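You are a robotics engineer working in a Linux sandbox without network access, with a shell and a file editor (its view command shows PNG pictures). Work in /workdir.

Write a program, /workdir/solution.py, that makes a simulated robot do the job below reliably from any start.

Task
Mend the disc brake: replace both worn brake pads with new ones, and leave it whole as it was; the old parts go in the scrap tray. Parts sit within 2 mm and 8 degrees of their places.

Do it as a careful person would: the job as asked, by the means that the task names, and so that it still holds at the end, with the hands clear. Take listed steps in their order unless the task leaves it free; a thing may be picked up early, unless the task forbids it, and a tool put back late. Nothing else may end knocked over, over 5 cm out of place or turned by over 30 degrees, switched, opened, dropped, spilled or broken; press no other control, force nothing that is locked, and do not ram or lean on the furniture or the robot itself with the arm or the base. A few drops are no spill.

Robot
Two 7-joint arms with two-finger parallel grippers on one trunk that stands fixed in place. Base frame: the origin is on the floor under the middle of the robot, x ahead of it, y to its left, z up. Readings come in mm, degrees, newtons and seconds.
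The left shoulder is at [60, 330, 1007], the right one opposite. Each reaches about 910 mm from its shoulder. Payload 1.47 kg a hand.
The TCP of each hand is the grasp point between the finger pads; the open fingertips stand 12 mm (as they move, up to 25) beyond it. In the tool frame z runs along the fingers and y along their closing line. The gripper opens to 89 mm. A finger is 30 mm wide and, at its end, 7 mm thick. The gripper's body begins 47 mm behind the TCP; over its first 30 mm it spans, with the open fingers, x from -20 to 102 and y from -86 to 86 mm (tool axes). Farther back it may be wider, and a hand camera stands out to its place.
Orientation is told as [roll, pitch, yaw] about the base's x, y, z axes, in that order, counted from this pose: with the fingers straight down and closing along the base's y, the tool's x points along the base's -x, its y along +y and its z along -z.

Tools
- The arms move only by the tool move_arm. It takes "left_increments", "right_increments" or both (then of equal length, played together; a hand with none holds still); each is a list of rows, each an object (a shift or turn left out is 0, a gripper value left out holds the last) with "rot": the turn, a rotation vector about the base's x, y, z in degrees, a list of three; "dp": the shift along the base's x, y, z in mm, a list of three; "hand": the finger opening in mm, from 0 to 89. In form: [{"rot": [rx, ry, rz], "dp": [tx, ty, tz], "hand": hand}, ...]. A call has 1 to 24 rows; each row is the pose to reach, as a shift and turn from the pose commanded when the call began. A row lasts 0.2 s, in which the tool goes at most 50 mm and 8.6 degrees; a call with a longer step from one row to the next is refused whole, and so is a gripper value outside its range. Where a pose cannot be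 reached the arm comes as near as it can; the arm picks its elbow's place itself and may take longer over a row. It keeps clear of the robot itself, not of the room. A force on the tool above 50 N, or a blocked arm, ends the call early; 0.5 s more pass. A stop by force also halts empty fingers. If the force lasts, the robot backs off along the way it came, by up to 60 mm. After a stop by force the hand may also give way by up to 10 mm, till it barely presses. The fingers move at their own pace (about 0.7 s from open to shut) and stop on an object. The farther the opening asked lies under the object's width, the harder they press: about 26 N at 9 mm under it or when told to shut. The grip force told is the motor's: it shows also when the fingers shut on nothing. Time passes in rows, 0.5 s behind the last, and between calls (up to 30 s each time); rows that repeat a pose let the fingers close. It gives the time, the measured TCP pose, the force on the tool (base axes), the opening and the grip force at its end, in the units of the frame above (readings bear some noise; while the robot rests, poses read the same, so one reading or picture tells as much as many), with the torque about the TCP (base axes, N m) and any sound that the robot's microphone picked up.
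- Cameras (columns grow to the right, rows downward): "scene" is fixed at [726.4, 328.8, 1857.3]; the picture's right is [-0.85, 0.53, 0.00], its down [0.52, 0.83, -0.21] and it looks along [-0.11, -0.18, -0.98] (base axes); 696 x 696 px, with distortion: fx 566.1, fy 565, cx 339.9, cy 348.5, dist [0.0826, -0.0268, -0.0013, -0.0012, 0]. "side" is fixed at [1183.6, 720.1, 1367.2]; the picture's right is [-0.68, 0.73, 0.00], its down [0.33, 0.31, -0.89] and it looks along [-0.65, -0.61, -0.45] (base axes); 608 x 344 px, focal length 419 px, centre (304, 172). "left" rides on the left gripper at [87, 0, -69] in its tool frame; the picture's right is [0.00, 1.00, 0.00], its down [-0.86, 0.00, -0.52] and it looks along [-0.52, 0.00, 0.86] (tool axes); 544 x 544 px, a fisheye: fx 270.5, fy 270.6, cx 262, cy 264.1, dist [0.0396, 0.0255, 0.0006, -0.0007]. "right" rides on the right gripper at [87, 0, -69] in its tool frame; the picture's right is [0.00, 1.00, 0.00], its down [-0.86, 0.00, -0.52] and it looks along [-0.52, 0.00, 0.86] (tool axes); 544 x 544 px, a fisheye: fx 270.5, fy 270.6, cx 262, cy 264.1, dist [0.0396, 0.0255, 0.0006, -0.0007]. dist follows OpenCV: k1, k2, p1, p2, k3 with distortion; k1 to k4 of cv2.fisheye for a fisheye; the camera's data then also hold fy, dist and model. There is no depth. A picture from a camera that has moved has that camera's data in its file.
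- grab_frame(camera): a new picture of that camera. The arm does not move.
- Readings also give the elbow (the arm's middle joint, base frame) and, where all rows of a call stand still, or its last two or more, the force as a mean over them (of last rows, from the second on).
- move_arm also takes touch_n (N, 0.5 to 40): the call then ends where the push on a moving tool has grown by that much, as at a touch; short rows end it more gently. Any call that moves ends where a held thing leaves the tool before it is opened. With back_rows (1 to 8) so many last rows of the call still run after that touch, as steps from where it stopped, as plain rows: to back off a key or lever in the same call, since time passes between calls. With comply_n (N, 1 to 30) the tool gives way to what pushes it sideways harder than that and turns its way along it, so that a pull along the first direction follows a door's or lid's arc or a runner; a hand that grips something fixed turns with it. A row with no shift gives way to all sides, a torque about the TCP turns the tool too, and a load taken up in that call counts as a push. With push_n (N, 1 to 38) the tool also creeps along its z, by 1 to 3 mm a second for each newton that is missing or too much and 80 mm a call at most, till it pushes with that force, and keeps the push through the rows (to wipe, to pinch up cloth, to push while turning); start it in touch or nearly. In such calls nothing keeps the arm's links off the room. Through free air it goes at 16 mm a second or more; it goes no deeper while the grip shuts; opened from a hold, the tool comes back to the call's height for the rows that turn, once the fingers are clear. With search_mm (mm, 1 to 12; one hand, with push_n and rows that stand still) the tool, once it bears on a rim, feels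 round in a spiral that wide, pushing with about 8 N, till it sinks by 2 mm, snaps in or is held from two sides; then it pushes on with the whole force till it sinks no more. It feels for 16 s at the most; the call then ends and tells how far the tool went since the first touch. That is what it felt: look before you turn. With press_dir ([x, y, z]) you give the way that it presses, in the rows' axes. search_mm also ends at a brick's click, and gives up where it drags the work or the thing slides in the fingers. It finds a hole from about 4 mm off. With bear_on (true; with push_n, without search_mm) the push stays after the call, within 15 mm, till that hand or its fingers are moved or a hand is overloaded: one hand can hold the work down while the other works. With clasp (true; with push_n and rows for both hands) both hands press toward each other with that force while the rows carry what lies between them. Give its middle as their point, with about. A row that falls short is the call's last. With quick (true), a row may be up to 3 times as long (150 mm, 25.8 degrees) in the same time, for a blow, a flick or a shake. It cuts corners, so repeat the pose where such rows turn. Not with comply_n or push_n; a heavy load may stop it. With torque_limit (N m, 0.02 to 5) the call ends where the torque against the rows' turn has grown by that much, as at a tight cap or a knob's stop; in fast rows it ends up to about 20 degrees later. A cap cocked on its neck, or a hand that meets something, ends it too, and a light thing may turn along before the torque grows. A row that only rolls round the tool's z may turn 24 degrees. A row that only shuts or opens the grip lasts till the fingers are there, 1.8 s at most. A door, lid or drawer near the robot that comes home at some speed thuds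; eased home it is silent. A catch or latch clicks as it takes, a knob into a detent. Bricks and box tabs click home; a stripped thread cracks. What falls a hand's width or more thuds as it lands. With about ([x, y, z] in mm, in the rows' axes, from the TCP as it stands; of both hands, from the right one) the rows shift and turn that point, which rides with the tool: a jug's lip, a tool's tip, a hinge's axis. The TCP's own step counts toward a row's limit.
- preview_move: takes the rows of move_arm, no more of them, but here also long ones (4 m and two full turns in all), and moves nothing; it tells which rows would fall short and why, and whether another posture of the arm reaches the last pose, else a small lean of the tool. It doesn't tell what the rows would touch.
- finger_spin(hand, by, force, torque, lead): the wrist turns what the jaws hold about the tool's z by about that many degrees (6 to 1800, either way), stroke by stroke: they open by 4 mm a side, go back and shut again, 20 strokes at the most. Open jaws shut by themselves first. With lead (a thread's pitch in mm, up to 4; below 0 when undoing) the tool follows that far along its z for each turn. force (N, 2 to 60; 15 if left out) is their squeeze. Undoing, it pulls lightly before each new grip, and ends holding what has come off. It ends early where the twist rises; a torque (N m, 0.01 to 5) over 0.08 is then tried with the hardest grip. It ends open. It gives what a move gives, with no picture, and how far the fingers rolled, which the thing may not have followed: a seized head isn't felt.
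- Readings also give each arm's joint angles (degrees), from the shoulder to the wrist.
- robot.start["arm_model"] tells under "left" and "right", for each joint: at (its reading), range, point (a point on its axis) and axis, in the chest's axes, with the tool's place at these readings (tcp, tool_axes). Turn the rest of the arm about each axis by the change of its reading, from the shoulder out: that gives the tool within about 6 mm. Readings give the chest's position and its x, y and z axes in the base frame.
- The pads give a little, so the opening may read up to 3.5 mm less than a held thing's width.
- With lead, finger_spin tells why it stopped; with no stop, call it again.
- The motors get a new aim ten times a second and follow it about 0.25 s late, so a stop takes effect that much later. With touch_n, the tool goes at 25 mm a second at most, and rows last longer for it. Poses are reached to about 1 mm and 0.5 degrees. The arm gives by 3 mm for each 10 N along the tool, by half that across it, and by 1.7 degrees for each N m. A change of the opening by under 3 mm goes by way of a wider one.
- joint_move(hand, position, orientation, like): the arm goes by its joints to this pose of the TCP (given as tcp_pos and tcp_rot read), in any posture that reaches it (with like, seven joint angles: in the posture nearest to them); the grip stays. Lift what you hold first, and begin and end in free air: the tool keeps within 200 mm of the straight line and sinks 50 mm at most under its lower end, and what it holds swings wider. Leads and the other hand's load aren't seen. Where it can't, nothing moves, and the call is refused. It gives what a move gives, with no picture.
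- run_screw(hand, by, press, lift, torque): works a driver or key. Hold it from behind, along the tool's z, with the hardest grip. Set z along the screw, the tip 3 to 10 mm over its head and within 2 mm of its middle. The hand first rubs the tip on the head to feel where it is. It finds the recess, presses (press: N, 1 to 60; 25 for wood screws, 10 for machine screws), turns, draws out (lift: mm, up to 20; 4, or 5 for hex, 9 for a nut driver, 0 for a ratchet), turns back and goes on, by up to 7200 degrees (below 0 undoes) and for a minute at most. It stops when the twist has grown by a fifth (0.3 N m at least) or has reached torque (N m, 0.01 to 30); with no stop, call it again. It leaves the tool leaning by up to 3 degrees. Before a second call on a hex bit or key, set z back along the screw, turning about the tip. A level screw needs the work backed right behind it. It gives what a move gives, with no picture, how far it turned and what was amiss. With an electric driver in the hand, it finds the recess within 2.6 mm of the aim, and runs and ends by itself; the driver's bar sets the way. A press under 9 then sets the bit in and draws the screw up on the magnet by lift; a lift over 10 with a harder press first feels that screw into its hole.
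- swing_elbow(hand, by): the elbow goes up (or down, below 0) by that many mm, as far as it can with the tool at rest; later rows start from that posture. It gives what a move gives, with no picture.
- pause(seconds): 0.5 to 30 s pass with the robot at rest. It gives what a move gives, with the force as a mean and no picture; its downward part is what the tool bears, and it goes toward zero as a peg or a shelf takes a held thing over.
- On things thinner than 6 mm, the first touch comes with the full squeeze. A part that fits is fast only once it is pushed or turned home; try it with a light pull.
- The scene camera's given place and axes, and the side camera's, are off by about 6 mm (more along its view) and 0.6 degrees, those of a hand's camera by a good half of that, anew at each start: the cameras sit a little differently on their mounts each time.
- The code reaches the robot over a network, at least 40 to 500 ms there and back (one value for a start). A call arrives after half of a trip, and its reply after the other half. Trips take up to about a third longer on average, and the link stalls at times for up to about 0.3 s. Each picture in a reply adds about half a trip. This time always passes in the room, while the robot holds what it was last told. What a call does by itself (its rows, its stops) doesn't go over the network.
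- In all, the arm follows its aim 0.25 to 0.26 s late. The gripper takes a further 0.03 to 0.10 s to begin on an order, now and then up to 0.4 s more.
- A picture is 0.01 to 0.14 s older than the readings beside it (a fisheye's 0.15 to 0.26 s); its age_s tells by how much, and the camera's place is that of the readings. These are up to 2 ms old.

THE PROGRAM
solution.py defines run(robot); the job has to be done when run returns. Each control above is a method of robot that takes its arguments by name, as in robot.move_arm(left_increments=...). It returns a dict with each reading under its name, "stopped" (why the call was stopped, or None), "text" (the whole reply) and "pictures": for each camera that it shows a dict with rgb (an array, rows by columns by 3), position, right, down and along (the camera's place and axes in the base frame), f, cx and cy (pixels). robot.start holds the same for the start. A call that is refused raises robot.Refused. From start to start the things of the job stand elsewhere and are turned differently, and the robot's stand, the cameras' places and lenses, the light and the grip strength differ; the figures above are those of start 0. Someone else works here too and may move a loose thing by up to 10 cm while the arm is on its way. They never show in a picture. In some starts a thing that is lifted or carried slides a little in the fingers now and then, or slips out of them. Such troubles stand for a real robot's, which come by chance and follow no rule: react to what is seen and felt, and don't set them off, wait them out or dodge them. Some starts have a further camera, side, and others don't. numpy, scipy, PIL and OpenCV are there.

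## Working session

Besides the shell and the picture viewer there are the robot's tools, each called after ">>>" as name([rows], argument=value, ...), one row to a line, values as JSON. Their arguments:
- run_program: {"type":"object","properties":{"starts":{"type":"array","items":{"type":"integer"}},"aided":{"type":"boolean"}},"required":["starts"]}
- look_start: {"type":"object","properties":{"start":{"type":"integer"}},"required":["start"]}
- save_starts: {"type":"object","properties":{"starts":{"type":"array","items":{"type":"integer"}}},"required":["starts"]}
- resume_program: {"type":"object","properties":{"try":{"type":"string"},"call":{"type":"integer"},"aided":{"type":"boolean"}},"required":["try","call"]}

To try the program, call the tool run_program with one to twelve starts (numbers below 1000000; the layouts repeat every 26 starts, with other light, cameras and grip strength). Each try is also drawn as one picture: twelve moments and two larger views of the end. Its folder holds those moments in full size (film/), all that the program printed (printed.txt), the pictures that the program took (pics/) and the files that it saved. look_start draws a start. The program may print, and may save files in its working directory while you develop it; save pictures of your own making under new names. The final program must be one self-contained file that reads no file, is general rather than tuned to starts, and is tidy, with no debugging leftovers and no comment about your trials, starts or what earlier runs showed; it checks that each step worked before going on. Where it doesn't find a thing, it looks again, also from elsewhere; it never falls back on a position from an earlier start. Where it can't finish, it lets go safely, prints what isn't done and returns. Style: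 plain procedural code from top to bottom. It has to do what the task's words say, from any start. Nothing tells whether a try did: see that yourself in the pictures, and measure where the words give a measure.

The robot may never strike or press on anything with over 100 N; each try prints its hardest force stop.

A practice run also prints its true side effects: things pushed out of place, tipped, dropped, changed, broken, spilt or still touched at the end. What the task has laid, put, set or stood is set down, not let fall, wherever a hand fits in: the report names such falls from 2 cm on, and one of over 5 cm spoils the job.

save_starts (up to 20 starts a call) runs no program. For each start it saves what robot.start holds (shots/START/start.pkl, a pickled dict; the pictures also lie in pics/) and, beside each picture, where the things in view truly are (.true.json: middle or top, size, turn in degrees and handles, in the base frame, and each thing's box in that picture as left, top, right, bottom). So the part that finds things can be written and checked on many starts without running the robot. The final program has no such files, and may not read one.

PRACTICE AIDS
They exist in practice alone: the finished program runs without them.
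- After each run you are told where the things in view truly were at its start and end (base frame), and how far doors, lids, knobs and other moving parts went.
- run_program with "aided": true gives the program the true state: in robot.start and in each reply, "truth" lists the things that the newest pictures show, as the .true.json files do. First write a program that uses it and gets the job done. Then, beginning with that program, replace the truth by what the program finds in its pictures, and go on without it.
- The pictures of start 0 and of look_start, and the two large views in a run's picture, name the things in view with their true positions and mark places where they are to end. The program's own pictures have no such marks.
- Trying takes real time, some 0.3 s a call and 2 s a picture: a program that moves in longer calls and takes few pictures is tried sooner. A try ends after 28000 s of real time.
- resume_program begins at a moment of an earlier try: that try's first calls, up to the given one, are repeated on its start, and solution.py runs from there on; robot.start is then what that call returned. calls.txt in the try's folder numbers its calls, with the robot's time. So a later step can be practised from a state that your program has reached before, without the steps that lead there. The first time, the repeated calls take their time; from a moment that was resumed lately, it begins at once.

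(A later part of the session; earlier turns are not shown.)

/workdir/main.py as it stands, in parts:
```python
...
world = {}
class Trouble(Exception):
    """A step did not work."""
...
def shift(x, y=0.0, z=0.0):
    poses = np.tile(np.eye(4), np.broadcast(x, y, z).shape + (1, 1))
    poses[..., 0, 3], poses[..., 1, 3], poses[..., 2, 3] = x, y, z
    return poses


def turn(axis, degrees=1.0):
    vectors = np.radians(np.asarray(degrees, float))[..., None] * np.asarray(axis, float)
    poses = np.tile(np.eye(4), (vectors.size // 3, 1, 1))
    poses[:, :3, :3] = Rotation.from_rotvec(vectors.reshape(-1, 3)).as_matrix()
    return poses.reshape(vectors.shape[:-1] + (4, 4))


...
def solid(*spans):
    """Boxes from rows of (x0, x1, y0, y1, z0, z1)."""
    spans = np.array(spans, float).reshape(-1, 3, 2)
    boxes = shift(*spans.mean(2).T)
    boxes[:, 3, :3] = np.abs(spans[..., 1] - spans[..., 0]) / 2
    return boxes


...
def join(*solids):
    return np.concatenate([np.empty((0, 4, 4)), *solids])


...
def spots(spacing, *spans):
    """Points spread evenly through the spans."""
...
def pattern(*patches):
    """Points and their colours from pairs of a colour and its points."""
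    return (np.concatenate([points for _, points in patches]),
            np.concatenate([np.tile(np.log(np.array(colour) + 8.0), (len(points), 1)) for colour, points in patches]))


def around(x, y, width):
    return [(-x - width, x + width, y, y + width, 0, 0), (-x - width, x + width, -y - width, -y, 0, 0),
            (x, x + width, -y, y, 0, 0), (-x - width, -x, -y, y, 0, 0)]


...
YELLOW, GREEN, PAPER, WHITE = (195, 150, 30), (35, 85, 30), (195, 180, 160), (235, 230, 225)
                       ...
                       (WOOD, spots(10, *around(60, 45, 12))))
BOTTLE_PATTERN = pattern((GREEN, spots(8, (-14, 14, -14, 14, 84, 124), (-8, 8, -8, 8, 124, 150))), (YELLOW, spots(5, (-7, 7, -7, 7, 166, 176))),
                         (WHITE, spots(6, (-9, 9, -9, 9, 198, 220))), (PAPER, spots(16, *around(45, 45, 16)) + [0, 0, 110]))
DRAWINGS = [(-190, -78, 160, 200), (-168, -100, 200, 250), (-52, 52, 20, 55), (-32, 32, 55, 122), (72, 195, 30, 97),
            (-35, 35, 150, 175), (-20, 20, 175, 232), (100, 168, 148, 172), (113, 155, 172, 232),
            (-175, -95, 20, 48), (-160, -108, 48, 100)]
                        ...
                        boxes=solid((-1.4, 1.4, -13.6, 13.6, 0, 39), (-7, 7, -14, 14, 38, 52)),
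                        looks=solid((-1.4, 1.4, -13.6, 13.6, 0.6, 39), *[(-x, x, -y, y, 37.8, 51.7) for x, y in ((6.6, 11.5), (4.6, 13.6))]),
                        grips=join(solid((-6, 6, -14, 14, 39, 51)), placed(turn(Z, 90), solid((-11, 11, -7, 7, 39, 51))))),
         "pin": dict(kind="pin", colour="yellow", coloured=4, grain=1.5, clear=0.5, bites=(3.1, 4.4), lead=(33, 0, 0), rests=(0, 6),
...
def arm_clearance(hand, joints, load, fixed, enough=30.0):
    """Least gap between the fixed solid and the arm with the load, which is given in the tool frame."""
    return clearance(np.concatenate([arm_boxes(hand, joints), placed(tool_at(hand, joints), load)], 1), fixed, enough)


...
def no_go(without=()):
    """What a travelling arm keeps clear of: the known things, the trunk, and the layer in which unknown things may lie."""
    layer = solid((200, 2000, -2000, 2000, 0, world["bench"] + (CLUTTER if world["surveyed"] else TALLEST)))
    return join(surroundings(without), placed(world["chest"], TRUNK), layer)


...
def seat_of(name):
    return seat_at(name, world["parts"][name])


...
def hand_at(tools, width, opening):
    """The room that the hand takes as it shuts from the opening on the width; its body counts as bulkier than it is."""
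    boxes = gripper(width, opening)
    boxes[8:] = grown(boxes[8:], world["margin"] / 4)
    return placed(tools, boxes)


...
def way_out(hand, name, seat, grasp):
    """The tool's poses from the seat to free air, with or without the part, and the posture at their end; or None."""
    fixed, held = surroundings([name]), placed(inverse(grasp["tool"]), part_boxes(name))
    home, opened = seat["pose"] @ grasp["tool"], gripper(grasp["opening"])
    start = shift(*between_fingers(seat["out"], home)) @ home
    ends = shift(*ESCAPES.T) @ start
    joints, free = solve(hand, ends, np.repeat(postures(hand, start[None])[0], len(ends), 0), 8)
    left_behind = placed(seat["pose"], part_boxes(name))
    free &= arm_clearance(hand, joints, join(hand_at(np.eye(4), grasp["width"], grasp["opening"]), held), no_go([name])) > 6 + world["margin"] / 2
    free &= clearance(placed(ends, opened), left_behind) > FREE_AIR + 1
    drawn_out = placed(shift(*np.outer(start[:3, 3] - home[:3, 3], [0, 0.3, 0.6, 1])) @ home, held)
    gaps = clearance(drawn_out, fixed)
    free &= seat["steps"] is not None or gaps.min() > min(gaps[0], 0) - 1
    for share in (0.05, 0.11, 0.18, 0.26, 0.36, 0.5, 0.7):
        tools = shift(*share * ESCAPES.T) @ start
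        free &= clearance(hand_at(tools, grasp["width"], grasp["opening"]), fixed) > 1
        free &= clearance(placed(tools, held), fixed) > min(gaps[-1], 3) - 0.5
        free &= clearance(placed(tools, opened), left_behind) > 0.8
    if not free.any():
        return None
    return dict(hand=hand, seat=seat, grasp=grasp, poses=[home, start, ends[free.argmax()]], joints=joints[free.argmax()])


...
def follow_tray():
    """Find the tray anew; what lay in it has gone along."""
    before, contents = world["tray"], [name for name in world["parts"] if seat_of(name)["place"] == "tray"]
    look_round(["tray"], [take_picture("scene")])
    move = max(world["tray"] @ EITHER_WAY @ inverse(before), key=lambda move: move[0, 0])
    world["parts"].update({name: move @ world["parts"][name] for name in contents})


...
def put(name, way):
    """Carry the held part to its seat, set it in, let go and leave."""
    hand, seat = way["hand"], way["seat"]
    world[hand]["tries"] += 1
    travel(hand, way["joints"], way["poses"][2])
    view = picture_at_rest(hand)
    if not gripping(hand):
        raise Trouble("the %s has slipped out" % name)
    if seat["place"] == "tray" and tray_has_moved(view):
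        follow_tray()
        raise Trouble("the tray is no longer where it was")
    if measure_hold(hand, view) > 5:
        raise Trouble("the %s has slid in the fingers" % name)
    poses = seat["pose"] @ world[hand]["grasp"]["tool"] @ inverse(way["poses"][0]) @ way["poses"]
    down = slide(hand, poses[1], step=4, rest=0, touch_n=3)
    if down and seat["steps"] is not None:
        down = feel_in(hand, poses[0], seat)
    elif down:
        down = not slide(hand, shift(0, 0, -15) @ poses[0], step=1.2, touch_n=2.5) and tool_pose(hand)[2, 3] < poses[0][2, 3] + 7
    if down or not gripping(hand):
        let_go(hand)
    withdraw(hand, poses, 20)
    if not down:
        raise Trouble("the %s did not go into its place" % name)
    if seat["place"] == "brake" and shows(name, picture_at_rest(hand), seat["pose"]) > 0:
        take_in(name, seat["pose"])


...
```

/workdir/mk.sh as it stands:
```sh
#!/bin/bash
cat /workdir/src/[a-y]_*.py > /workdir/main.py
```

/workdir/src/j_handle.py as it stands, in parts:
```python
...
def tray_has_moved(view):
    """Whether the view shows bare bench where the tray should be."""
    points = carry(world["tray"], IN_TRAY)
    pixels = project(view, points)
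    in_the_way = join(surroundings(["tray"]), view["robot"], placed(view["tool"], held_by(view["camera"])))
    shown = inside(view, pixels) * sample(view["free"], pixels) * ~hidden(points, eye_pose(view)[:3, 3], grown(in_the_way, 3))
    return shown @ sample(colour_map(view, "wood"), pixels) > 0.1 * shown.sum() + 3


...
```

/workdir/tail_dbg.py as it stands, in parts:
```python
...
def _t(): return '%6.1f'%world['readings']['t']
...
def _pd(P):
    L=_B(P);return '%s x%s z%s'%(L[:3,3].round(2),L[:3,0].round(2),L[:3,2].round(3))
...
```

```bash
cd /workdir; sed -i 's/> 0.1 \* shown.sum() + 3/> 0.15 * shown.sum() + 3/' src/j_handle.py; ./mk.sh; grep -v '^ *$' runs/032_start155/printed.txt | cut -c1-170 | awk '$1>380' | head -90
```

```text
 381.2    slide [-115.77  122.71   50.54] err [ 0.29  0.15 14.95] F [0.2 0.  0.2] w 34.0 28.0 2.5 T
 401.6   locate second worn pad [-92.97 100.54   4.53] x[-0.01  0.02  1.  ] z[-0.72  0.69 -0.02] q1.25 cpu3
 401.6 PLAN first new pad -> rack right g5 th-45 b1 a-10 [ -83.15 -124.94    8.3 ] x[ 1. -0.  0.] z[0. 0. 1.] m10 cpu0
 413.4   shows first new pad 0.90
 419.2    slide [ -84.82 -179.79   34.74] err [-0.16 -0.1  -0.22] F [ 0.1  0.8 -0.7] w 41.3 0.1 3 T
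 420.8    slide [ -84.62 -180.29   35.54] err [ 0.04 -0.6   0.58] F [-0.8 -0.4  2.1] w 34.2 27.8  
 431.5   hold first new pad [-0.4  0.1  1.6 -1.6] lead [ 2.   0.1 -0.6] q0.98/1.02
 437.3    slide [-104.83 -124.29   57.94] err [ 1.13  0.63 18.3 ] F [0.5 0.4 1.5] w 34.2 28.0 3.5 T
 441.8    slide [-106.23 -124.69   57.64] err [-0.27  0.23 18.  ] F [-0.6  0.3 -0.5] w 34.2 28.0 3.75 T
 447.4    slide [-106.53 -124.39   52.54] err [ 0.03  0.53 12.9 ] F [-0.3 -0.6  0.4] w 34.2 28.1 4.0 T
 451.6    slide [-106.23 -124.69   52.64] err [ 0.32 -0.03 13.  ] F [ 0.  -1.5  0.1] w 34.2 27.8 3.75 T
 456.3    slide [-106.53 -124.49   52.44] err [ 0.62  0.16 12.8 ] F [-0.7 -0.   1.1] w 34.2 27.6 4.0 T
 460.9    slide [-105.13 -124.29   52.44] err [ 0.82  0.37 12.8 ] F [ 0.2 -0.1 -0.4] w 34.2 27.8 4.25 T
 465.6    slide [-105.73 -124.29   52.14] err [ 0.82  0.37 12.5 ] F [-0.1 -0.   0.7] w 34.2 27.5 4.5 T
 470.2    slide [-107.03 -124.19   53.44] err [ 0.12  0.46 13.8 ] F [ 0.3 -0.2  0.9] w 34.2 27.6 4.75 T
 475.2    slide [-105.43 -124.09   52.14] err [ 0.52  0.57 12.5 ] F [0.7 0.6 1.2] w 34.2 28.1 5.0 T
 479.6    slide [-107.63 -123.99   53.74] err [ 0.12  0.66 14.1 ] F [-0.1  0.4  1.1] w 34.2 28.2 5.25 T
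 484.8    slide [-104.33 -124.59   51.74] err [ 1.02  0.07 12.1 ] F [0.2 0.  1.3] w 34.2 27.8 5.5 T
 489.4    slide [-108.53 -124.29   53.14] err [-0.18  0.36 13.5 ] F [ 0.3 -0.7  1.2] w 34.2 28.1 5.75 T
 494.5    slide [-104.13 -124.29   51.74] err [ 0.62  0.37 12.1 ] F [2.5 0.8 1. ] w 34.2 28.1 6.0 T
 499.2    slide [-108.83 -124.39   53.24] err [ 0.12  0.26 13.6 ] F [-0.5 -0.6  1.2] w 34.2 28.4 6.25 T
 504.4    slide [-102.93 -124.39   51.14] err [ 1.22  0.27 11.5 ] F [1.8 0.2 0.8] w 34.2 28.2 6.5 T
 507.9 Setback: the first new pad did not go into its place
 509.8 PLAN first new pad -> rack right g5 th-45 b1 a-10 [ -83.15 -124.94    8.3 ] x[ 1. -0.  0.] z[0. 0. 1.] m10 cpu0
 512.6   hold first new pad [-0.3  0.6  2.9 -8.2] lead [ 5.   0.6 -0.4] q0.82/1.02
 519.2    slide [-106.43 -125.39   53.14] err [-0.47 -0.47 13.5 ] F [ 1.5 -0.1  0.4] w 34.2 27.4 3.5 T
 523.8    slide [-106.23 -125.19   53.04] err [-0.27 -0.27 13.4 ] F [-0.3 -0.  -0.5] w 34.2 27.6 3.75 T
 528.5    slide [-106.33 -124.49   52.94] err [ 0.23  0.43 13.3 ] F [-0.7  0.8  0.9] w 34.2 28.1 4.0 T
 533.4    slide [-105.63 -124.19   52.74] err [-0.27  0.73 13.1 ] F [0.1 1.1 0.7] w 34.2 27.5 4.25 T
 538.1    slide [-105.53 -124.49   52.94] err [ 0.43  0.43 13.3 ] F [0.4 0.1 0.5] w 34.2 27.7 4.5 T
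 543.1    slide [-106.73 -124.19   52.64] err [-0.17  0.73 13.  ] F [-0.   0.2  1.1] w 34.2 27.4 4.75 T
 547.6    slide [-105.33 -125.09   52.54] err [ 0.03 -0.17 12.9 ] F [ 0.2 -0.4 -0.2] w 34.2 28.0 5.0 T
 552.8    slide [-106.63 -124.09   51.64] err [ 0.53  0.83 12.  ] F [-0.1 -0.4 -0.1] w 34.2 27.8 5.25 T
 557.7    slide [-105.03 -124.29   51.44] err [-0.27  0.63 11.8 ] F [-1.1 -1.2  0.7] w 34.2 27.9 5.5 T
 584.5   locate first new pad [ -97.61 -123.03   31.76] x[-0.31  0.01 -0.95] z[ 0.95 -0.08 -0.31] q1.15 cpu3
 584.5 PLAN first new pad -> bench right g5 th-105f b-2 a3 [-165.16    5.64    1.52] x[ 0.19 -0.25 -0.95] z[ 0.58 -0.76  0.31] m10 cpu10
 603.9   shows first new pad 0.95
 611.2    slide [ -77.63 -123.99   51.04] err [-0.52  0.37  0.86] F [-0.2  0.2  0. ] w 34.1 27.7  
 620.7   hold first new pad [-0.2  0.6 -0.5 -0.3] lead [-0.8  0.   0.4] q1.05/1.05
 628.0    slide [-162.95    2.1    28.84] err [-0.74  0.33 15.11] F [-0.   0.2  0.8] w 34.1 27.3 2.5 T
 650.2   locate first new pad [-165.68    6.34    1.02] x[ 0.19 -0.25 -0.95] z[ 0.56 -0.77  0.32] q0.89 cpu3
 650.2 PLAN first new pad -> rack right g5 th-45 b0 a3 [ -83.15 -124.94    8.3 ] x[ 1. -0.  0.] z[0. 0. 1.] m10 cpu1
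 661.8   shows first new pad 0.81
 669.2    slide [-144.44  -23.7    28.54] err [-0.26 -0.49 -0.16] F [ 0.4 -0.4  0.2] w 33.8 28.4  
 680.5   hold first new pad [-0.3  0.1  1.1 -0.9] lead [ 1.4  0.1 -0.5] q1.07/1.09
 688.2    slide [ -97.23 -124.79   51.14] err [0.19 0.14 2.11] F [-0.2 -0.4  0.7] w 33.8 27.9 3.5 T
 708.9   locate first new pad [ -81.84 -124.58    7.87] x[ 1.   -0.01  0.01] z[-0.01 -0.01  1.  ] q1.17 cpu3
 708.9 PLAN first new pad -> brake right g5 th0f b0 a-5 [-4.2  0.  70. ] x[-1.  0.  0.] z[0. 0. 1.] m10 cpu1
 719.0   shows first new pad 0.98
 726.5    slide [ -76.73 -125.19   55.94] err [-0.74 -0.27 -0.88] F [-0.9 -0.2 -0.1] w 34.1 27.7  
 736.9   hold first new pad [-0.1  0.1  0.7 -0. ] lead [ 0.1  0.1 -0.7] q1.31/1.31
 750.1    slide [ -9.25   0.13 118.24] err [-0.01  0.13  2.83] F [0.6 0.2 1.1] w 34.1 27.9 3.5 T
 760.0   shows first new pad 0.86
 760.0 PLAN second new pad -> brake right g0 th-15 b13 a7 [ 4.2  0.  70. ] x[1. 0. 0.] z[0. 0. 1.] m10 cpu1
 768.5   shows second new pad 0.94
 775.9    slide [ -27.43 -124.38   57.94] err [-0.    0.74 -0.  ] F [0.9 0.5 0.3] w 34.0 27.9  
 783.8   hold second new pad [ 0.1  0.   1.  -1. ] lead [ 0.7  0.  -1.2] q0.96/0.97
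 796.9    slide [ 13.65   0.23 120.24] err [0.06 0.23 2.93] F [-0.8 -0.4  0.8] w 34.0 27.7 3.5 T
 806.7   shows second new pad 0.41
 806.7 PLAN spacer -> brake right g0 th-15f b6 a-10 [ 0.  0. 74.] x[1. 0. 0.] z[0. 0. 1.] m10 cpu1
 817.2   shows spacer 0.91
 825.0    slide [  10.07 -123.97   73.54] err [-0.51  0.52 -0.49] F [ 0.6  0.6 -0.5] w 28.1 28.1  
 833.5   hold spacer [ 0.1  0.1 -0.1 -0.6] lead [-0.4 -0.1  0.2] q1.26/1.28
 856.1   shows spacer 0.74
 856.1 PLAN pin -> brake right g0 th0f b3 a10 [-17.5   0.   95. ] x[1. 0. 0.] z[0. 0. 1.] m10 cpu0
 862.3   shows pin -1.00
 862.3 Setback: the pin is no longer where it was
 879.4   locate pin [-179.1  -123.65    5.65] x[-1.    0.01  0.01] z[ 0.01 -0.    1.  ] q1.06 cpu8
 879.4 PLAN pin -> rack right g0 th0f b3 a0 [-132.95 -124.9    22.1 ] x[ 1. -0.  0.] z[0. 0. 1.] m10 cpu0
 895.3   shows pin 0.74
 902.7    slide [-173.43 -123.7    27.84] err [-0.33  0.    0.56] F [-0.3  0.9  1. ] w 10.9 27.9  
 913.9   hold pin [ 0.  -0.2 -0.2  0. ] lead [0.  0.2 0.2] q0.77/0.80
 921.0    slide [-139.03 -125.2    44.04] err [-0.1  -0.31  2.2 ] F [-0.7 -0.3  0.8] w 10.9 27.5 3.5 T
 941.4   locate pin [-132.98 -125.05   21.83] x[1.   0.   0.03] z[-0.03 -0.    1.  ] q1.18 cpu9
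 941.4 PLAN pin -> brake right g0 th0f b3 a10 [-17.5   0.   95. ] x[1. 0. 0.] z[0. 0. 1.] m10 cpu0
 956.2   shows pin 0.67
 963.4    slide [-148.93 -124.9    43.84] err [ 0.05 -0.02 -0.34] F [-0.1 -0.3  0.1] w 10.6 27.8  
 970.1   hold pin [ 0.  -0.2 -0.1  0. ] lead [0.  0.2 0.1] q1.08/1.08
 978.3    slide [-53.65  -0.08 117.04] err [-22.69  -0.08   0.2 ] F [ 0.  -0.2 -0.6] w 10.6 27.2 3.5 T
 983.9    slide [-32.75   0.12 117.14] err [-4.79  0.12  0.3 ] F [-1.7  0.5  0.1] w 10.6 27.6 13.2 T heard: snap
 991.3   shows pin 0.54
The brake has its new pads, and the worn ones are in the scrap tray.
END  997.8
```

```bash
cd /workdir; grep -v '^ *$' runs/032_start156/printed.txt | cut -c1-170 | awk '$1>700' | head -40; echo; grep -v '^ *$' runs/032_start158/printed.txt | cut -c1-170 | awk '$1>320 && $1<430'; echo;  grep -v '^ *$' runs/032_start153/printed.txt | cut -c1-170 | awk '$1>560'; echo;  grep -v '^ *$' runs/032_start159/printed.txt | cut -c1-170 | awk '$1>700'
```

```text
 708.3   locate second new pad [ -39.88 -125.41    8.14] x[-1.   -0.   -0.05] z[-0.05  0.    1.  ] q1.22 cpu3
 708.3 PLAN second new pad -> brake right g0 th0 b8 a7 [ 4.2  0.  70. ] x[1. 0. 0.] z[0. 0. 1.] m10 cpu2
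 716.8   shows second new pad 0.95
 722.7    slide [ -55.47 -125.39   61.18] err [ 0.03 -0.05 -0.06] F [-0.2  0.1  1. ] w 34.2 24.1  
 731.4   hold second new pad [ 0.1  0.4  0.2 -0.3] lead [ 0.1  0.4 -0.3] q0.79/0.79
 742.8    slide [ 17.22  -0.07 123.88] err [ 0.18 -0.07  3.01] F [-0.2  0.   0.4] w 34.2 23.5 3.5 T
 750.5   shows second new pad 0.38
 750.5 PLAN spacer -> brake right g0 th0f b4 a0 [ 0.  0. 74.] x[1. 0. 0.] z[0. 0. 1.] m10 cpu1
 760.4   shows spacer 0.86
 766.7    slide [   5.33 -125.43   74.58] err [-0.32 -0.3   0.41] F [ 0.1 -0.8  0.1] w 28.2 24.3  
 769.5 Setback: the spacer did not come away in the fingers
 822.3   locate spacer [  0.57 -21.67  38.17] x[-0.98 -0.2  -0.08] z[-0.16  0.93 -0.32] q0.49 cpu3
 822.3   locate spacer [  3.1  -21.6   36.74] x[-0.96 -0.26 -0.09] z[-0.23  0.93 -0.28] q0.51 cpu3
 822.3   locate spacer [  2.04 -26.05  34.65] x[-0.99 -0.17 -0.01] z[-0.16  0.95 -0.26] q0.63 cpu3
 822.3   locate spacer [  2.56 -22.58  34.9 ] x[-0.98 -0.21 -0.03] z[-0.2   0.94 -0.26] q0.50 cpu3
 822.3 PLAN spacer -> rack right g0 th0f b4 a0 [   4.99 -125.21    8.1 ] x[ 1. -0.  0.] z[0. 0. 1.] m10 cpu0
 840.1   hold spacer [-0.3  0.5 -0.2  0. ] lead [-0.2 -0.5  0.2] q1.09/1.09
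 847.3    slide [   4.93 -125.03   74.48] err [0.27 0.19 2.6 ] F [0.3 1.  0.9] w 28.2 23.5 3.5 T
 862.9   locate spacer [   4.4  -124.18    8.08] x[-1.   -0.01  0.02] z[ 0.02 -0.02  1.  ] q1.04 cpu3
 862.9 PLAN spacer -> brake right g0 th0f b4 a-7 [ 0.  0. 74.] x[1. 0. 0.] z[0. 0. 1.] m10 cpu1
 871.6   shows spacer 0.84
 877.8    slide [  11.93 -124.85   74.58] err [-0.44  0.43  0.45] F [ 0.4  0.3 -0.5] w 28.1 23.7  
 884.1   hold spacer [-0.2  0.4 -0.3 -0.3] lead [-0.4 -0.4  0.4] q1.04/1.04
 895.2    slide [  6.32   0.17 140.48] err [-0.14  0.17  2.56] F [ 0.1 -0.   0.8] w 28.1 23.3 3.5 T
 903.2   shows spacer 0.84
 903.2 PLAN pin -> brake right g0 th0f b3 a10 [-17.5  -0.   95. ] x[1. 0. 0.] z[0. 0. 1.] m10 cpu0
 908.0   shows pin 0.57
 913.5    slide [-149.26 -124.43   44.18] err [-0.17  0.23 -0.01] F [-0.3 -0.9 -0.1] w 10.9 24.3  
 918.8   hold pin [ 0. -0. -0.  0.] lead [0. 0. 0.] q0.00/0.02
 927.0    slide [-47.48  -0.02 117.18] err [-16.31  -0.02   0.1 ] F [ 1.5  0.7 -0.8] w 10.9 23.8 3.5 T
 931.4    slide [-33.08   0.62 116.68] err [-4.91  0.62 -0.4 ] F [-7.8 -2.2  2.6] w 11.1 23.7 13.2  heard: snap
 937.9   shows pin 0.54
The brake has its new pads, and the worn ones are in the scrap tray.
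END  943.3

 324.6   locate second worn pad [-115.66  138.47    4.85] x[ 0.01 -0.32 -0.95] z[ 0.02 -0.95  0.32] q0.98 cpu3
 324.6 PLAN first new pad -> bench right g6 th90f b1 a-10 [-151.64   13.57    3.92] x[ 0.01 -0.09  1.  ] z[ 0.17 -0.98 -0.09] m10 cpu9
 342.0   shows first new pad 0.83
 354.3 Setback: the first new pad did not come away in the fingers
 376.0   locate first new pad [-45.58  64.94  12.27] x[ 0.06 -0.1   0.99] z[ 0.51 -0.85 -0.12] q0.87 cpu3
 376.0 PLAN first new pad -> bench right g1 th135 b-5 a-3 [-134.64    5.89    3.92] x[ 0.05 -0.07  1.  ] z[ 0.55 -0.83 -0.09] m10 cpu9
 395.6   shows first new pad 0.88
 401.3    slide [-41.09  20.01  37.78] err [ 0.29 -0.56 -0.06] F [1.1 0.5 1.4] w 17.3 0.1 3 T
 402.8    slide [-41.29  19.71  37.88] err [ 0.09 -0.86  0.03] F [-0.1 -0.2  0.4] w 9.9 27.6  
 409.2   hold first new pad [-0.2 -0.1  0.2  2.7] lead [ 0.6  0.5 -0. ] q1.09/1.13
 416.1    slide [-128.47  -38.12   30.58] err [ 0.52 -0.53 14.83] F [-0.3  0.5 -0.1] w 9.9 28.0 2.5 T

 568.9   shows spacer 0.83
 568.9 PLAN pin -> brake left g0 th0 b3 a-10 [-17.5   0.   95. ] x[1. 0. 0.] z[0. 0. 1.] m10 cpu0
 573.6   shows pin 0.65
 578.8    slide [-148.73 -124.86   43.88] err [ 0.16 -0.18 -0.31] F [-0.5  0.1  0.2] w 10.8 28.1  
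 584.0   hold pin [ 0.  -0.8 -0.7  0. ] lead [-0.  -0.8  0.7] q0.51/0.51
 590.8    slide [-54.15  -0.14 116.78] err [-23.31  -0.14   0.  ] F [-0.9 -0.  -1. ] w 10.8 27.1 3.5 T
 596.1    slide [-33.55   0.13 116.58] err [-5.71  0.13 -0.2 ] F [-6.9 -2.5  0.8] w 10.8 28.2 13.2  heard: snap
 602.4   shows pin 0.00
 616.1   locate pin [-17.34   0.26  93.29] x[ 1.   -0.04 -0.02] z[ 0.02 -0.    1.  ] q0.72 cpu9
 616.1   locate pin [-17.48   0.19  93.94] x[ 1.    0.   -0.02] z[0.02 0.   1.  ] q0.71 cpu9
 616.1   locate pin [-17.38   0.39  93.42] x[ 1.   -0.03 -0.02] z[ 0.02 -0.    1.  ] q0.68 cpu9
 616.1   locate pin [-17.48   0.19  93.94] x[ 1.    0.   -0.02] z[0.02 0.   1.  ] q0.68 cpu9
The brake has its new pads, and the worn ones are in the scrap tray.
END  652.0

 706.5   shows spacer 0.75
 706.5 PLAN pin -> brake left g0 th0 b3 a-10 [-17.5   0.   95. ] x[ 1. -0.  0.] z[0. 0. 1.] m10 cpu0
 712.4   shows pin 0.64
 719.1    slide [-149.14 -125.15   44.46] err [-0.23 -0.18  0.27] F [0.2 0.9 0.5] w 10.9 21.9  
 725.2   hold pin [ 0.   0.7 -0.2  0. ] lead [0.  0.7 0.2] q1.04/1.05
 734.1    slide [-47.71   0.1  117.56] err [-16.48   0.1    0.2 ] F [-1.2  0.5  0. ] w 10.9 21.5 3.5 T
 738.6    slide [-33.21   0.11 117.36] err [-4.98  0.11  0.  ] F [-4.7 -1.   2.1] w 10.9 21.6 13.2  heard: snap
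 746.1   shows pin 0.00
 764.8   locate pin [-17.57   0.44  94.42] x[ 1.   -0.03  0.02] z[-0.02  0.    1.  ] q1.21 cpu9
The brake has its new pads, and the worn ones are in the scrap tray.
END  781.5
```

```bash
cd /workdir; cat > tail_tray.py <<'E'

def _mislead(dx,dy,yaw):
    T=world['tray'];move=shift(*T[:3,3]+[dx,dy,0])@turn(Z,yaw)@shift(*-T[:3,3])
    for n in list(world['parts']):
        if seat_of(n)['place']=='tray': world['parts'][n]=move@world['parts'][n]
    world['tray']=move@T;print(_t(),'MISLED from',_pd(T),'to',_pd(world['tray']))
_bring=bring
def bring(name,place):
    away=world['brake'][:3,:3]
    if name=='first worn pad': _mislead(*(away@[25,45,0])[:2],20)
    if name=='second worn pad': _mislead(*(away@[-10,-35,0])[:2],-25)
    _bring(name,place)
    if name=='second worn pad': raise SystemExit
_run2=run
def run(robot):
    try: _run2(robot)
    except SystemExit: pass
E
./mk.sh; cat main.py tail_dbg.py tail_tray.py > solution.py; python3 -c "import solution"; awk 'length>140{print FILENAME": "FNR": "length}' src/*.py
```

```text
src/b_shapes.py: 61: 144
src/b_shapes.py: 93: 141
src/i_plan.py: 175: 146
```

>>> run_program(starts=[161,162,158])

```text
start 161: the program ran to its end; ended at 487 s after 266 calls; force stops 0; side effects: none; picture: runs/033_start161/film.png
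truly, at the start (base frame, mm): pad spacer middle [660.0, -50.0, 920.0], turned 180.0 degrees; new brake pad middle [605.0, 34.0, 827.0], turned 5.0 degrees; new brake pad middle [573.0, -70.0, 835.0], turned 155.0 degrees; pad pin middle [660.0, -45.0, 915.0], turned 180.0 degrees; worn brake pad middle [660.0, -60.0, 911.0], turned 180.0 degrees; worn brake pad middle [660.0, -41.0, 911.0], turned 0.0 degrees; scrap top [703.0, 54.0, 824.0], turned -57.0 degrees; spray bottle trigger middle [481.0, -281.0, 1000.0], turned to -0.0 degrees (shut 0.0, open 20.0); spray bottle middle [510.0, -270.0, 932.0], turned 20.0 degrees; parts brush middle [560.0, -410.0, 837.0], turned -170.0 degrees
truly, at the end (base frame, mm): pad spacer middle [535.0, -56.0, 854.0], turned 180.0 degrees; new brake pad middle [605.0, 34.0, 827.0], turned 5.0 degrees; new brake pad middle [535.0, -5.0, 849.0], turned 0.0 degrees; pad pin middle [535.0, 71.0, 842.0], turned 180.0 degrees; worn brake pad middle [721.0, 29.0, 827.0], turned 34.0 degrees; worn brake pad middle [698.0, 76.0, 830.0], turned -12.0 degrees; scrap top [705.0, 54.0, 824.0], turned -57.0 degrees; scrap tray middle [705.0, 54.0, 835.0], turned -57.0 degrees; spray bottle trigger middle [481.0, -281.0, 1000.0], turned to -0.0 degrees (shut 0.0, open 20.0); leaflet middle [1016.0, -53.0, 953.0], turned -162.0 degrees; spray bottle middle [510.0, -270.0, 932.0], turned 20.0 degrees; parts brush middle [560.0, -410.0, 837.0], turned -170.0 degrees
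truly, parts that move: spray bottle trigger turns from 0 (shut) to 20 (open) degrees: -0 at the start, -0 to -0 on the way, -0 at the end; sliding jaw slides from 0 (shut) to 125 (open) mm: 0 at the start, 0 to 0 on the way, 0 at the end
 hold second worn pad [-0.2  0.   0.4 -0.4] lead [ 0.4 -0.1 -0.6] q1.23/1.23
 468.1    slide [-121.33   36.91   51.88] err [ 0.15  0.3  15.39] F [-0.8 -0.9 -0.4] w 33.9 27.8 2.5 T
 486.4   locate second worn pad [-147.4    42.58    5.55] x[0.04 0.   1.  ] z[ 0.97 -0.22 -0.03] q1.34 cpu3
END  486.4

start 162: the program ran to its end; ended at 313 s after 180 calls; force stops 0; side effects: none; picture: runs/033_start162/film.png
truly, at the start (base frame, mm): pad spacer middle [550.0, 10.0, 920.0], turned -90.0 degrees; new brake pad middle [400.0, -171.0, 833.0], turned 40.0 degrees; new brake pad middle [612.0, -136.0, 827.0], turned 74.0 degrees; pad pin middle [544.0, 10.0, 915.0], turned -90.0 degrees; worn brake pad middle [560.0, 10.0, 911.0], turned -90.0 degrees; worn brake pad middle [540.0, 10.0, 911.0], turned 90.0 degrees; scrap top [435.0, 145.0, 824.0], turned -90.0 degrees; scrap tray middle [435.0, 145.0, 835.0], turned -90.0 degrees; leaflet middle [626.0, 304.0, 953.0], turned -89.0 degrees
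truly, at the end (base frame, mm): pad spacer middle [555.0, -114.0, 854.0], turned -90.0 degrees; new brake pad middle [400.0, -171.0, 833.0], turned 40.0 degrees; new brake pad middle [612.0, -136.0, 827.0], turned 74.0 degrees; pad pin middle [429.0, -115.0, 842.0], turned -90.0 degrees; worn brake pad middle [435.0, 176.0, 830.0], turned 0.0 degrees; worn brake pad middle [433.0, 126.0, 830.0], turned 0.0 degrees; scrap top [435.0, 146.0, 824.0], turned -90.0 degrees; scrap tray middle [435.0, 146.0, 835.0], turned -90.0 degrees; leaflet middle [626.0, 304.0, 953.0], turned -89.0 degrees; spray bottle middle [770.0, -140.0, 932.0], turned 110.0 degrees
truly, parts that move: spray bottle trigger turns from 0 (shut) to 20 (open) degrees: -0 at the start, -0 to -0 on the way, -0 at the end; sliding jaw slides from 0 (shut) to 125 (open) mm: 0 at the start, 0 to 0 on the way, 0 at the end
0.  -0.2  1.4 -5.3] lead [-0.2 -2.3 -2.9] q1.39/1.39
         applied 3.7
 296.6    slide [-117.68   96.06   52.42] err [-0.02 -0.57 15.36] F [-0.1 -0.2  0.3] w 34.3 27.8 2.5 T
 312.6   locate second worn pad [-117.37  137.57    4.63] x[ 0.01 -0.04  1.  ] z[-0.01 -1.   -0.04] q1.14 cpu3
END  312.6

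start 158: the program ran to its end; ended at 508 s after 239 calls; force stops 0; side effects: none; picture: runs/033_start158/film.png
truly, at the start (base frame, mm): pad spacer middle [660.0, -100.0, 920.0], turned 180.0 degrees; new brake pad middle [689.0, -63.0, 835.0], turned -37.0 degrees; new brake pad middle [481.0, 1.0, 828.0], turned -179.0 degrees; pad pin middle [660.0, -95.0, 915.0], turned 180.0 degrees; worn brake pad middle [660.0, -110.0, 911.0], turned 180.0 degrees; worn brake pad middle [660.0, -91.0, 911.0], turned 0.0 degrees; scrap top [795.0, 15.0, 824.0], turned 180.0 degrees; spray bottle trigger middle [481.0, -331.0, 1000.0], turned to -0.0 degrees (shut 0.0, open 20.0); spray bottle middle [510.0, -320.0, 932.0], turned 20.0 degrees
truly, at the end (base frame, mm): pad spacer middle [535.0, -105.0, 854.0], turned 0.0 degrees; new brake pad middle [689.0, -63.0, 835.0], turned -37.0 degrees; new brake pad middle [481.0, 1.0, 828.0], turned -179.0 degrees; worn brake pad middle [813.0, 14.0, 827.0], turned 91.0 degrees; worn brake pad middle [753.0, 14.0, 827.0], turned -89.0 degrees; scrap top [783.0, 14.0, 824.0], turned -179.0 degrees; scrap tray middle [783.0, 14.0, 835.0], turned -179.0 degrees; leaflet middle [1008.0, -148.0, 953.0], turned -175.0 degrees; spray bottle middle [510.0, -320.0, 932.0], turned 20.0 degrees; spray bottle trigger middle [481.0, -331.0, 1000.0], turned to -0.0 degrees (shut 0.0, open 20.0)
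truly, parts that move: spray bottle trigger turns from 0 (shut) to 20 (open) degrees: -0 at the start, -0 to -0 on the way, -0 at the end; sliding jaw slides from 0 (shut) to 125 (open) mm: 0 at the start, 0 to 0 on the way, 0 at the end
ld second worn pad [-0.   0.1  0.7  0.4] lead [-0.1  0.2 -0.4] q1.25/1.30
 483.7    slide [-114.88   90.71   53.88] err [-0.54  0.14 15.26] F [ 0.2 -0.1  0.1] w 34.2 27.8 2.5 T
 507.6   locate second worn pad [-114.54   70.52    5.11] x[ 0.02  0.32 -0.95] z[-0.01  0.95  0.32] q1.13 cpu3
END  507.6
```

```bash
cd /workdir; for s in 161 162 158; do echo == $s; grep -v '^ *$' runs/033_start$s/printed.txt | cut -c1-170 | sed -n '/MISLED/,$p'; done
```

```text
== 161
 333.7 MISLED from [-105.68   43.85   -0.  ] x[-0.84 -0.55  0.  ] z[0. 0. 1.] to [-80.68  88.85  -0.  ] x[-0.6 -0.8  0. ] z[0. 0. 1.]
 333.7 PLAN first worn pad -> tray left g0 th-30 b8 a10 [-69.35 104.     5.13] x[-0.42 -0.57 -0.71] z[-0.42 -0.57  0.71] m10 cpu3
 355.9    slide [  9.73   0.2  125.48] err [-0.54  0.2  -0.99] F [ 0.8 -0.7  0.3] w 33.9 27.8  
 361.3 REFUSED [23. 42.  2. 58. 19. 67. 68.] [ 22.  45.  -0.  66.   5.  55. -17.] it found no way there; nothing moved
 371.0 REFUSED [ 15.  22.   0.  66.  27.  76. -13.] [ 37.  28.  -0.  60.  -3.  67. -82.] it found no way there; nothing moved
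 382.6 TRAY MOVED [-105.66   43.97    0.  ] x[-0.84 -0.54  0.  ] z[0. 0. 1.]
 382.6 Setback: the tray is no longer where it was
 384.7 PLAN first worn pad -> tray left g0 th-30 b9 a9 [-67.98  68.41   5.13] x[-0.59 -0.38 -0.71] z[-0.59 -0.39  0.71] m10 cpu0
 390.2   hold first worn pad [-0.2 -0.   0.7 -0. ] lead [ 0.   0.  -0.7] q1.11/1.11
 396.5    slide [-103.34   45.24   39.98] err [ 0.83  0.29 14.66] F [ 0.1 -0.5  0.9] w 33.9 28.2 2.5 T
 414.4   locate first worn pad [-61.52  73.21   4.55] x[-0.27 -0.18 -0.95] z[-0.78 -0.53  0.33] q0.98 cpu3
 414.4 MISLED from [-105.66   43.97    0.  ] x[-0.84 -0.54  0.  ] z[0. 0. 1.] to [-115.66    8.97    0.  ] x[-0.99 -0.14  0.  ] z[0. 0. 1.]
 414.4 PLAN second worn pad -> tray left g0 th45f b8 a-0 [-156.57    3.25    4.12] x[-0.5  -0.07  0.87] z[0.86 0.12 0.5 ] m10 cpu3
 433.9    slide [-21.97  -0.25 119.58] err [-0.22 -0.25  0.77] F [-1.3  0.1 -0.1] w 33.9 27.6  
 456.9 TRAY MOVED [-104.9    43.75    0.  ] x[-0.85 -0.53  0.  ] z[0. 0. 1.]
 456.9 Setback: the tray is no longer where it was
 459.1 PLAN second worn pad -> tray left g0 th45f b7 a0 [-143.27   41.51    4.  ] x[-0.69  0.16  0.71] z[ 0.69 -0.15  0.71] m10 cpu0
 462.3   hold second worn pad [-0.2  0.   0.4 -0.4] lead [ 0.4 -0.1 -0.6] q1.23/1.23
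 468.1    slide [-121.33   36.91   51.88] err [ 0.15  0.3  15.39] F [-0.8 -0.9 -0.4] w 33.9 27.8 2.5 T
 486.4   locate second worn pad [-147.4    42.58    5.55] x[0.04 0.   1.  ] z[ 0.97 -0.22 -0.03] q1.34 cpu3
END  486.4
== 162
 168.2 MISLED from [-116.09  136.55    0.  ] x[-0.02  1.    0.  ] z[0. 0. 1.] to [-91.09 181.55   0.  ] x[-0.36  0.93  0.  ] z[0. 0. 1.]
 168.2 PLAN first worn pad -> tray right g0 th15f b10 a-7 [-105.89  220.12    4.12] x[-0.18  0.47  0.87] z[ 0.31 -0.81  0.5 ] m10 cpu3
 186.1    slide [ 20.29  -0.09 118.72] err [-0.1  -0.09 -0.2 ] F [-0.1  0.1 -0.4] w 34.1 27.6  
 209.4 TRAY MOVED [-115.66  134.74    0.  ] x[-0.  1.  0.] z[0. 0. 1.]
 209.4 Setback: the tray is no longer where it was
 211.4 PLAN first worn pad -> tray right g0 th15f b11 a-7 [-115.75  176.05    4.12] x[-0.    0.5   0.87] z[ 0.   -0.87  0.5 ] m10 cpu0
 216.8   hold first worn pad [-0.  -0.2  0.5  1.8] lead [-0.2  1.1  0.3] q1.09/1.11
 222.7    slide [-115.26  141.96   42.62] err [ 0.41  0.05 15.21] F [0.5 0.  0.5] w 34.1 28.6 2.5 T
 239.6   locate first worn pad [-115.88  187.3     4.68] x[-0.   -0.04  1.  ] z[ 0.   -1.   -0.04] q1.41 cpu3
 239.6 MISLED from [-115.66  134.74    0.  ] x[-0.  1.  0.] z[0. 0. 1.] to [-125.66   99.74    0.  ] x[0.42 0.91 0.  ] z[0. 0. 1.]
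 239.6 PLAN second worn pad -> tray right g0 th30f b8 a-4 [-121.34   57.15    4.12] x[ 0.17 -0.47  0.87] z[-0.3   0.81  0.5 ] m10 cpu4
 260.1    slide [-21.71  -0.07 119.42] err [-0.37 -0.07 -0.31] F [-0.2 -0.1  0.2] w 34.3 27.8  
 284.6 TRAY MOVED [-117.6   136.55    0.  ] x[0. 1. 0.] z[0. 0. 1.]
 284.6 Setback: the tray is no longer where it was
 286.5 PLAN second worn pad -> tray right g0 th30f b8 a-4 [-117.62  121.33    4.  ] x[0.   0.71 0.71] z[-0.   -0.71  0.71] m10 cpu0
 290.9   hold second worn pad [-0.  -0.2  1.4 -5.3] lead [-0.2 -2.3 -2.9] q1.39/1.39
         applied 3.7
 296.6    slide [-117.68   96.06   52.42] err [-0.02 -0.57 15.36] F [-0.1 -0.2  0.3] w 34.3 27.8 2.5 T
 312.6   locate second worn pad [-117.37  137.57    4.63] x[ 0.01 -0.04  1.  ] z[-0.01 -1.   -0.04] q1.14 cpu3
END  312.6
== 158
 215.0 MISLED from [-115.49  136.57    0.  ] x[-0.02  1.    0.  ] z[0. 0. 1.] to [-90.49 181.57   0.  ] x[-0.36  0.93  0.  ] z[0. 0. 1.]
 215.0 PLAN first worn pad -> tray right g0 th-15 b6 a7 [-69.31 164.72   4.  ] x[0.36 0.83 0.42] z[-0.17 -0.39  0.91] m10 cpu4
 236.6    slide [ 12.39  -0.12 126.58] err [ 0.52 -0.12 -0.31] F [ 0.1 -1.4 -0.1] w 34.1 27.5  
 267.3 TRAY MOVED [-115.06  135.74    0.  ] x[0.01 1.   0.  ] z[0. 0. 1.]
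 267.3 Setback: the tray is no longer where it was
 270.0 PLAN first worn pad -> tray right g0 th-15 b7 a8 [-114.82  180.65    5.13] x[-0.   -0.71 -0.71] z[-0.   -0.71  0.71] m10 cpu0
 275.8   hold first worn pad [-0.7  0.1  1.2  0.8] lead [ 0.1  0.2 -0.9] q1.14/1.14
 282.9    slide [-115.17  135.51   38.98] err [-0.11  0.73 14.84] F [0.1 0.3 0.7] w 34.1 27.7 2.5 T
 303.0   locate first worn pad [-113.97  187.07    5.05] x[ 0.02 -0.33 -0.95] z[ 0.   -0.94  0.33] q1.04 cpu3
 303.0 MISLED from [-115.06  135.74    0.  ] x[0.01 1.   0.  ] z[0. 0. 1.] to [-125.06  100.74    0.  ] x[0.43 0.9  0.  ] z[0. 0. 1.]
 303.0 PLAN second worn pad -> tray right g0 th-15 b8 a-7 [-128.09   94.33    5.13] x[-0.3  -0.64 -0.71] z[-0.3  -0.64  0.71] m10 cpu4
 323.8    slide [  1.59  -0.72 121.68] err [ 0.45 -0.72  0.34] F [ 0.   0.3 -0.1] w 34.0 27.8  
 332.5   hold second worn pad [-0.8  0.   0.8  1. ] lead [ 0.1  0.2 -0.7] q1.22/1.23
 336.7    slide [-142.29   65.42   56.98] err [-0.33  0.43  3.21] F [ 0.2 -0.7  0. ] w 34.0 27.6 3 T
 340.3 Setback: the second worn pad did not go into its place
 342.3 PLAN second worn pad -> tray right g0 th-15 b8 a-7 [-128.09   94.33    5.13] x[-0.3  -0.64 -0.71] z[-0.3  -0.64  0.71] m10 cpu0
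 344.8   hold second worn pad [-0.7  0.2  0.8  0.9] lead [ 0.2  0.1 -0.7] q1.15/1.17
 349.0    slide [-142.29   65.22   57.08] err [-0.34  0.22  3.31] F [-0.1 -0.6 -0.1] w 34.0 27.8 3 T
 352.6 Setback: the second worn pad did not go into its place
 354.5 PLAN second worn pad -> tray right g0 th-15 b8 a-7 [-128.09   94.33    5.13] x[-0.3  -0.64 -0.71] z[-0.3  -0.64  0.71] m10 cpu0
 357.1   hold second worn pad [-0.8  0.2  0.9  0.9] lead [ 0.2  0.1 -0.8] q1.17/1.17
 361.3    slide [-141.89   65.52   56.88] err [0.06 0.52 3.11] F [-0.9  0.4  0.6] w 34.0 28.0 3 T
 364.9 Setback: the second worn pad did not go into its place
 366.8 PLAN second worn pad -> bench right g0 th-15 b8 a-7 [133.78 -40.42  19.86] x[-0.45  0.86 -0.22] z[-0.69 -0.18  0.7 ] m10 cpu7
 383.5   hold second worn pad [-0.5  0.   0.6  0.2] lead [ 0.1  0.5 -0.4] q1.36/1.37
 391.0    slide [ 99.78 -56.14  48.68] err [-1.18 -1.15  6.21] F [0.  0.9 0. ] w 34.0 28.0 2.5 T
 416.7   locate second worn pad [141.49 -14.52   1.03] x[-0.31 -0.02 -0.95] z[-0.94 -0.09  0.31] q1.36 cpu3
 416.7 PLAN second worn pad -> tray right g0 th-60 b2 a0 [-142.19   64.5     4.68] x[ 0.39  0.82 -0.42] z[0.18 0.38 0.91] m10 cpu1
 425.7   shows second worn pad 0.88
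 432.7    slide [100.09 -18.54  28.78] err [ 0.02 -0.16 -0.54] F [-0.4  0.5  0.2] w 34.2 27.9  
 439.4 REFUSED [ 24.  36.   0.  63. -19.  78.  33.] [  36.   55.    1.   51.  -36.   61. -104.] it found no way there; nothing moved
 466.1 TRAY MOVED [-114.82  122.14    0.  ] x[ 0.02 -1.    0.  ] z[0. 0. 1.]
 466.1 Setback: the tray is no longer where it was
 468.8 PLAN second worn pad -> tray right g0 th-60 b3 a0 [-114.21   82.06    4.68] x[-0.01  0.91 -0.42] z[-0.01  0.42  0.91] m10 cpu0
 476.7   hold second worn pad [-0.   0.1  0.7  0.4] lead [-0.1  0.2 -0.4] q1.25/1.30
 483.7    slide [-114.88   90.71   53.88] err [-0.54  0.14 15.26] F [ 0.2 -0.1  0.1] w 34.2 27.8 2.5 T
 507.6   locate second worn pad [-114.54   70.52    5.11] x[ 0.02  0.32 -0.95] z[-0.01  0.95  0.32] q1.13 cpu3
END  507.6
```

```bash
cd /workdir; python3 - <<'E'
p='src/j_handle.py';s=open(p).read()
old='''    if not down:
        raise Trouble("the %s did not go into its place" % name)
'''
new='''    if not down:
        if seat["place"] == "tray":
            follow_tray()
        raise Trouble("the %s did not go into its place" % name)
'''
assert old in s
s=s.replace(old,new);open(p,'w').write(s)
p='src/b_shapes.py';s=open(p).read()
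old='''BOTTLE_PATTERN = pattern((GREEN, spots(8, (-14, 14, -14, 14, 84, 124), (-8, 8, -8, 8, 124, 150))), (YELLOW, spots(5, (-7, 7, -7, 7, 166, 176))),
                         (WHITE, spots(6, (-9, 9, -9, 9, 198, 220))), (PAPER, spots(16, *around(45, 45, 16)) + [0, 0, 110]))
'''
new='''BOTTLE_PATTERN = pattern((GREEN, spots(8, (-14, 14, -14, 14, 84, 124), (-8, 8, -8, 8, 124, 150))),
                         (YELLOW, spots(5, (-7, 7, -7, 7, 166, 176))), (WHITE, spots(6, (-9, 9, -9, 9, 198, 220))),
                         (PAPER, spots(16, *around(45, 45, 16)) + [0, 0, 110]))
'''
assert old in s;s=s.replace(old,new)
old='''                        looks=solid((-1.4, 1.4, -13.6, 13.6, 0.6, 39), *[(-x, x, -y, y, 37.8, 51.7) for x, y in ((6.6, 11.5), (4.6, 13.6))]),
'''
new='''                        looks=solid((-1.4, 1.4, -13.6, 13.6, 0.6, 39), (-6.6, 6.6, -11.5, 11.5, 37.8, 51.7),
                                    (-4.6, 4.6, -13.6, 13.6, 37.8, 51.7)),
'''
assert old in s;s=s.replace(old,new);open(p,'w').write(s)
p='src/i_plan.py';s=open(p).read()
old='''    free &= arm_clearance(hand, joints, join(hand_at(np.eye(4), grasp["width"], grasp["opening"]), held), no_go([name])) > 6 + world["margin"] / 2
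'''
new='''    load = join(hand_at(np.eye(4), grasp["width"], grasp["opening"]), held)
    free &= arm_clearance(hand, joints, load, no_go([name])) > 6 + world["margin"] / 2
'''
assert old in s;s=s.replace(old,new);open(p,'w').write(s)
E
./mk.sh
python3 - <<'E'
import re
s=open('/workdir/main.py').read()
# blank lines before section headers
for m in re.finditer(r'\n+# -{20}',s): print(m.group(0).count('\n'),end=' ')
E
python3 -m pyflakes main.py 2>&1 | head; python3 -m pycodestyle --max-line-length=140 main.py 2>&1 | head; grep -n "#" main.py | cut -c1-160
```

```text
3 3 2 3 3 2 3 3 3 3 3 
python3.13: No module named pyflakes
python3.13: No module named pycodestyle
34:# ---------------------------------------------------------------- poses and boxes
156:# ---------------------------------------------------------------- what the things look like
157:# The brake's x is the way the pin goes in.
240:# For each part: the first few of its boxes have its colour, which is sampled by the grain; looks is the shape whose edges
241:# are fitted, and clear the score of a good fit; grips are the blocks that the fingers may take across their y, the best
242:# first, and bites how far past a block's middle they may reach; lead is the point that goes in first, and rests are the
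243:# leans about y at which the part lies still.
256:# For each fixture and kind of part: the seated poses, the way out of them, the steps in which to feel for the opening,
257:# the distance from home at which the part has surely entered, and the hardest push that it may get from there on.
266:# ---------------------------------------------------------------- the arms
378:# ---------------------------------------------------------------- moving
558:# ---------------------------------------------------------------- pictures
716:# ---------------------------------------------------------------- finding the fixtures
888:# ---------------------------------------------------------------- looking round
1004:# ---------------------------------------------------------------- finding the loose parts
1178:# ---------------------------------------------------------------- planning grasps and seats
1479:# ---------------------------------------------------------------- handling a part
1727:# ---------------------------------------------------------------- the job
```

```bash
cd /workdir; sed -i '1i\\' src/d_move.py src/f_find.py; sed -n 1,4p src/d_move.py; sed -n 1,4p src/e_pictures.py; ./mk.sh
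python3 - <<'E'
import re,ast,collections
s=open('/workdir/main.py').read()
print([m.group(0).count('\n') for m in re.finditer(r'\n+# -{20}',s)])
t=ast.parse(s)
names=collections.Counter(n.id for n in ast.walk(t) if isinstance(n,ast.Name) and isinstance(n.ctx,ast.Load))
tops=[n.name for n in t.body if isinstance(n,(ast.FunctionDef,ast.ClassDef))]
for n in t.body:
    if isinstance(n,ast.Assign):
        tops+=[x.id for tg in n.targets for x in ast.walk(tg) if isinstance(x,ast.Name)]
print('unused',[n for n in tops if not names[n]])
for f in ast.walk(t):
    if isinstance(f,ast.FunctionDef):
        st={x.id for x in ast.walk(f) if isinstance(x,ast.Name) and isinstance(x.ctx,ast.Store)}|{a.arg for a in f.args.args}
        ld={x.id for x in ast.walk(f) if isinstance(x,ast.Name) and isinstance(x.ctx,ast.Load)}
        if st-ld-{'_'}: print(f.name,st-ld)
print(max(map(len,s.split('\n'))),len(s.split('\n')))
E
grep -nE "open\(|pickle|print\(|truth|import " main.py
```

```text
# ---------------------------------------------------------------- moving


# ---------------------------------------------------------------- pictures

def make_view(camera, picture):
[3, 3, 2, 4, 3, 3, 3, 3, 3, 3, 3]
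unused ['run']
138 1823
6:import itertools
8:import cv2
9:import numpy as np
10:from scipy.ndimage import gaussian_filter
11:from scipy.optimize import least_squares
12:from scipy.sparse.csgraph import dijkstra
13:from scipy.spatial.transform import Rotation
29:        print("Setback:", trouble)
1820:        print("Not done:", ", ".join("%s to the %s" % step for step in steps))
1822:        print("The brake has its new pads, and the worn ones are in the scrap tray.")
```

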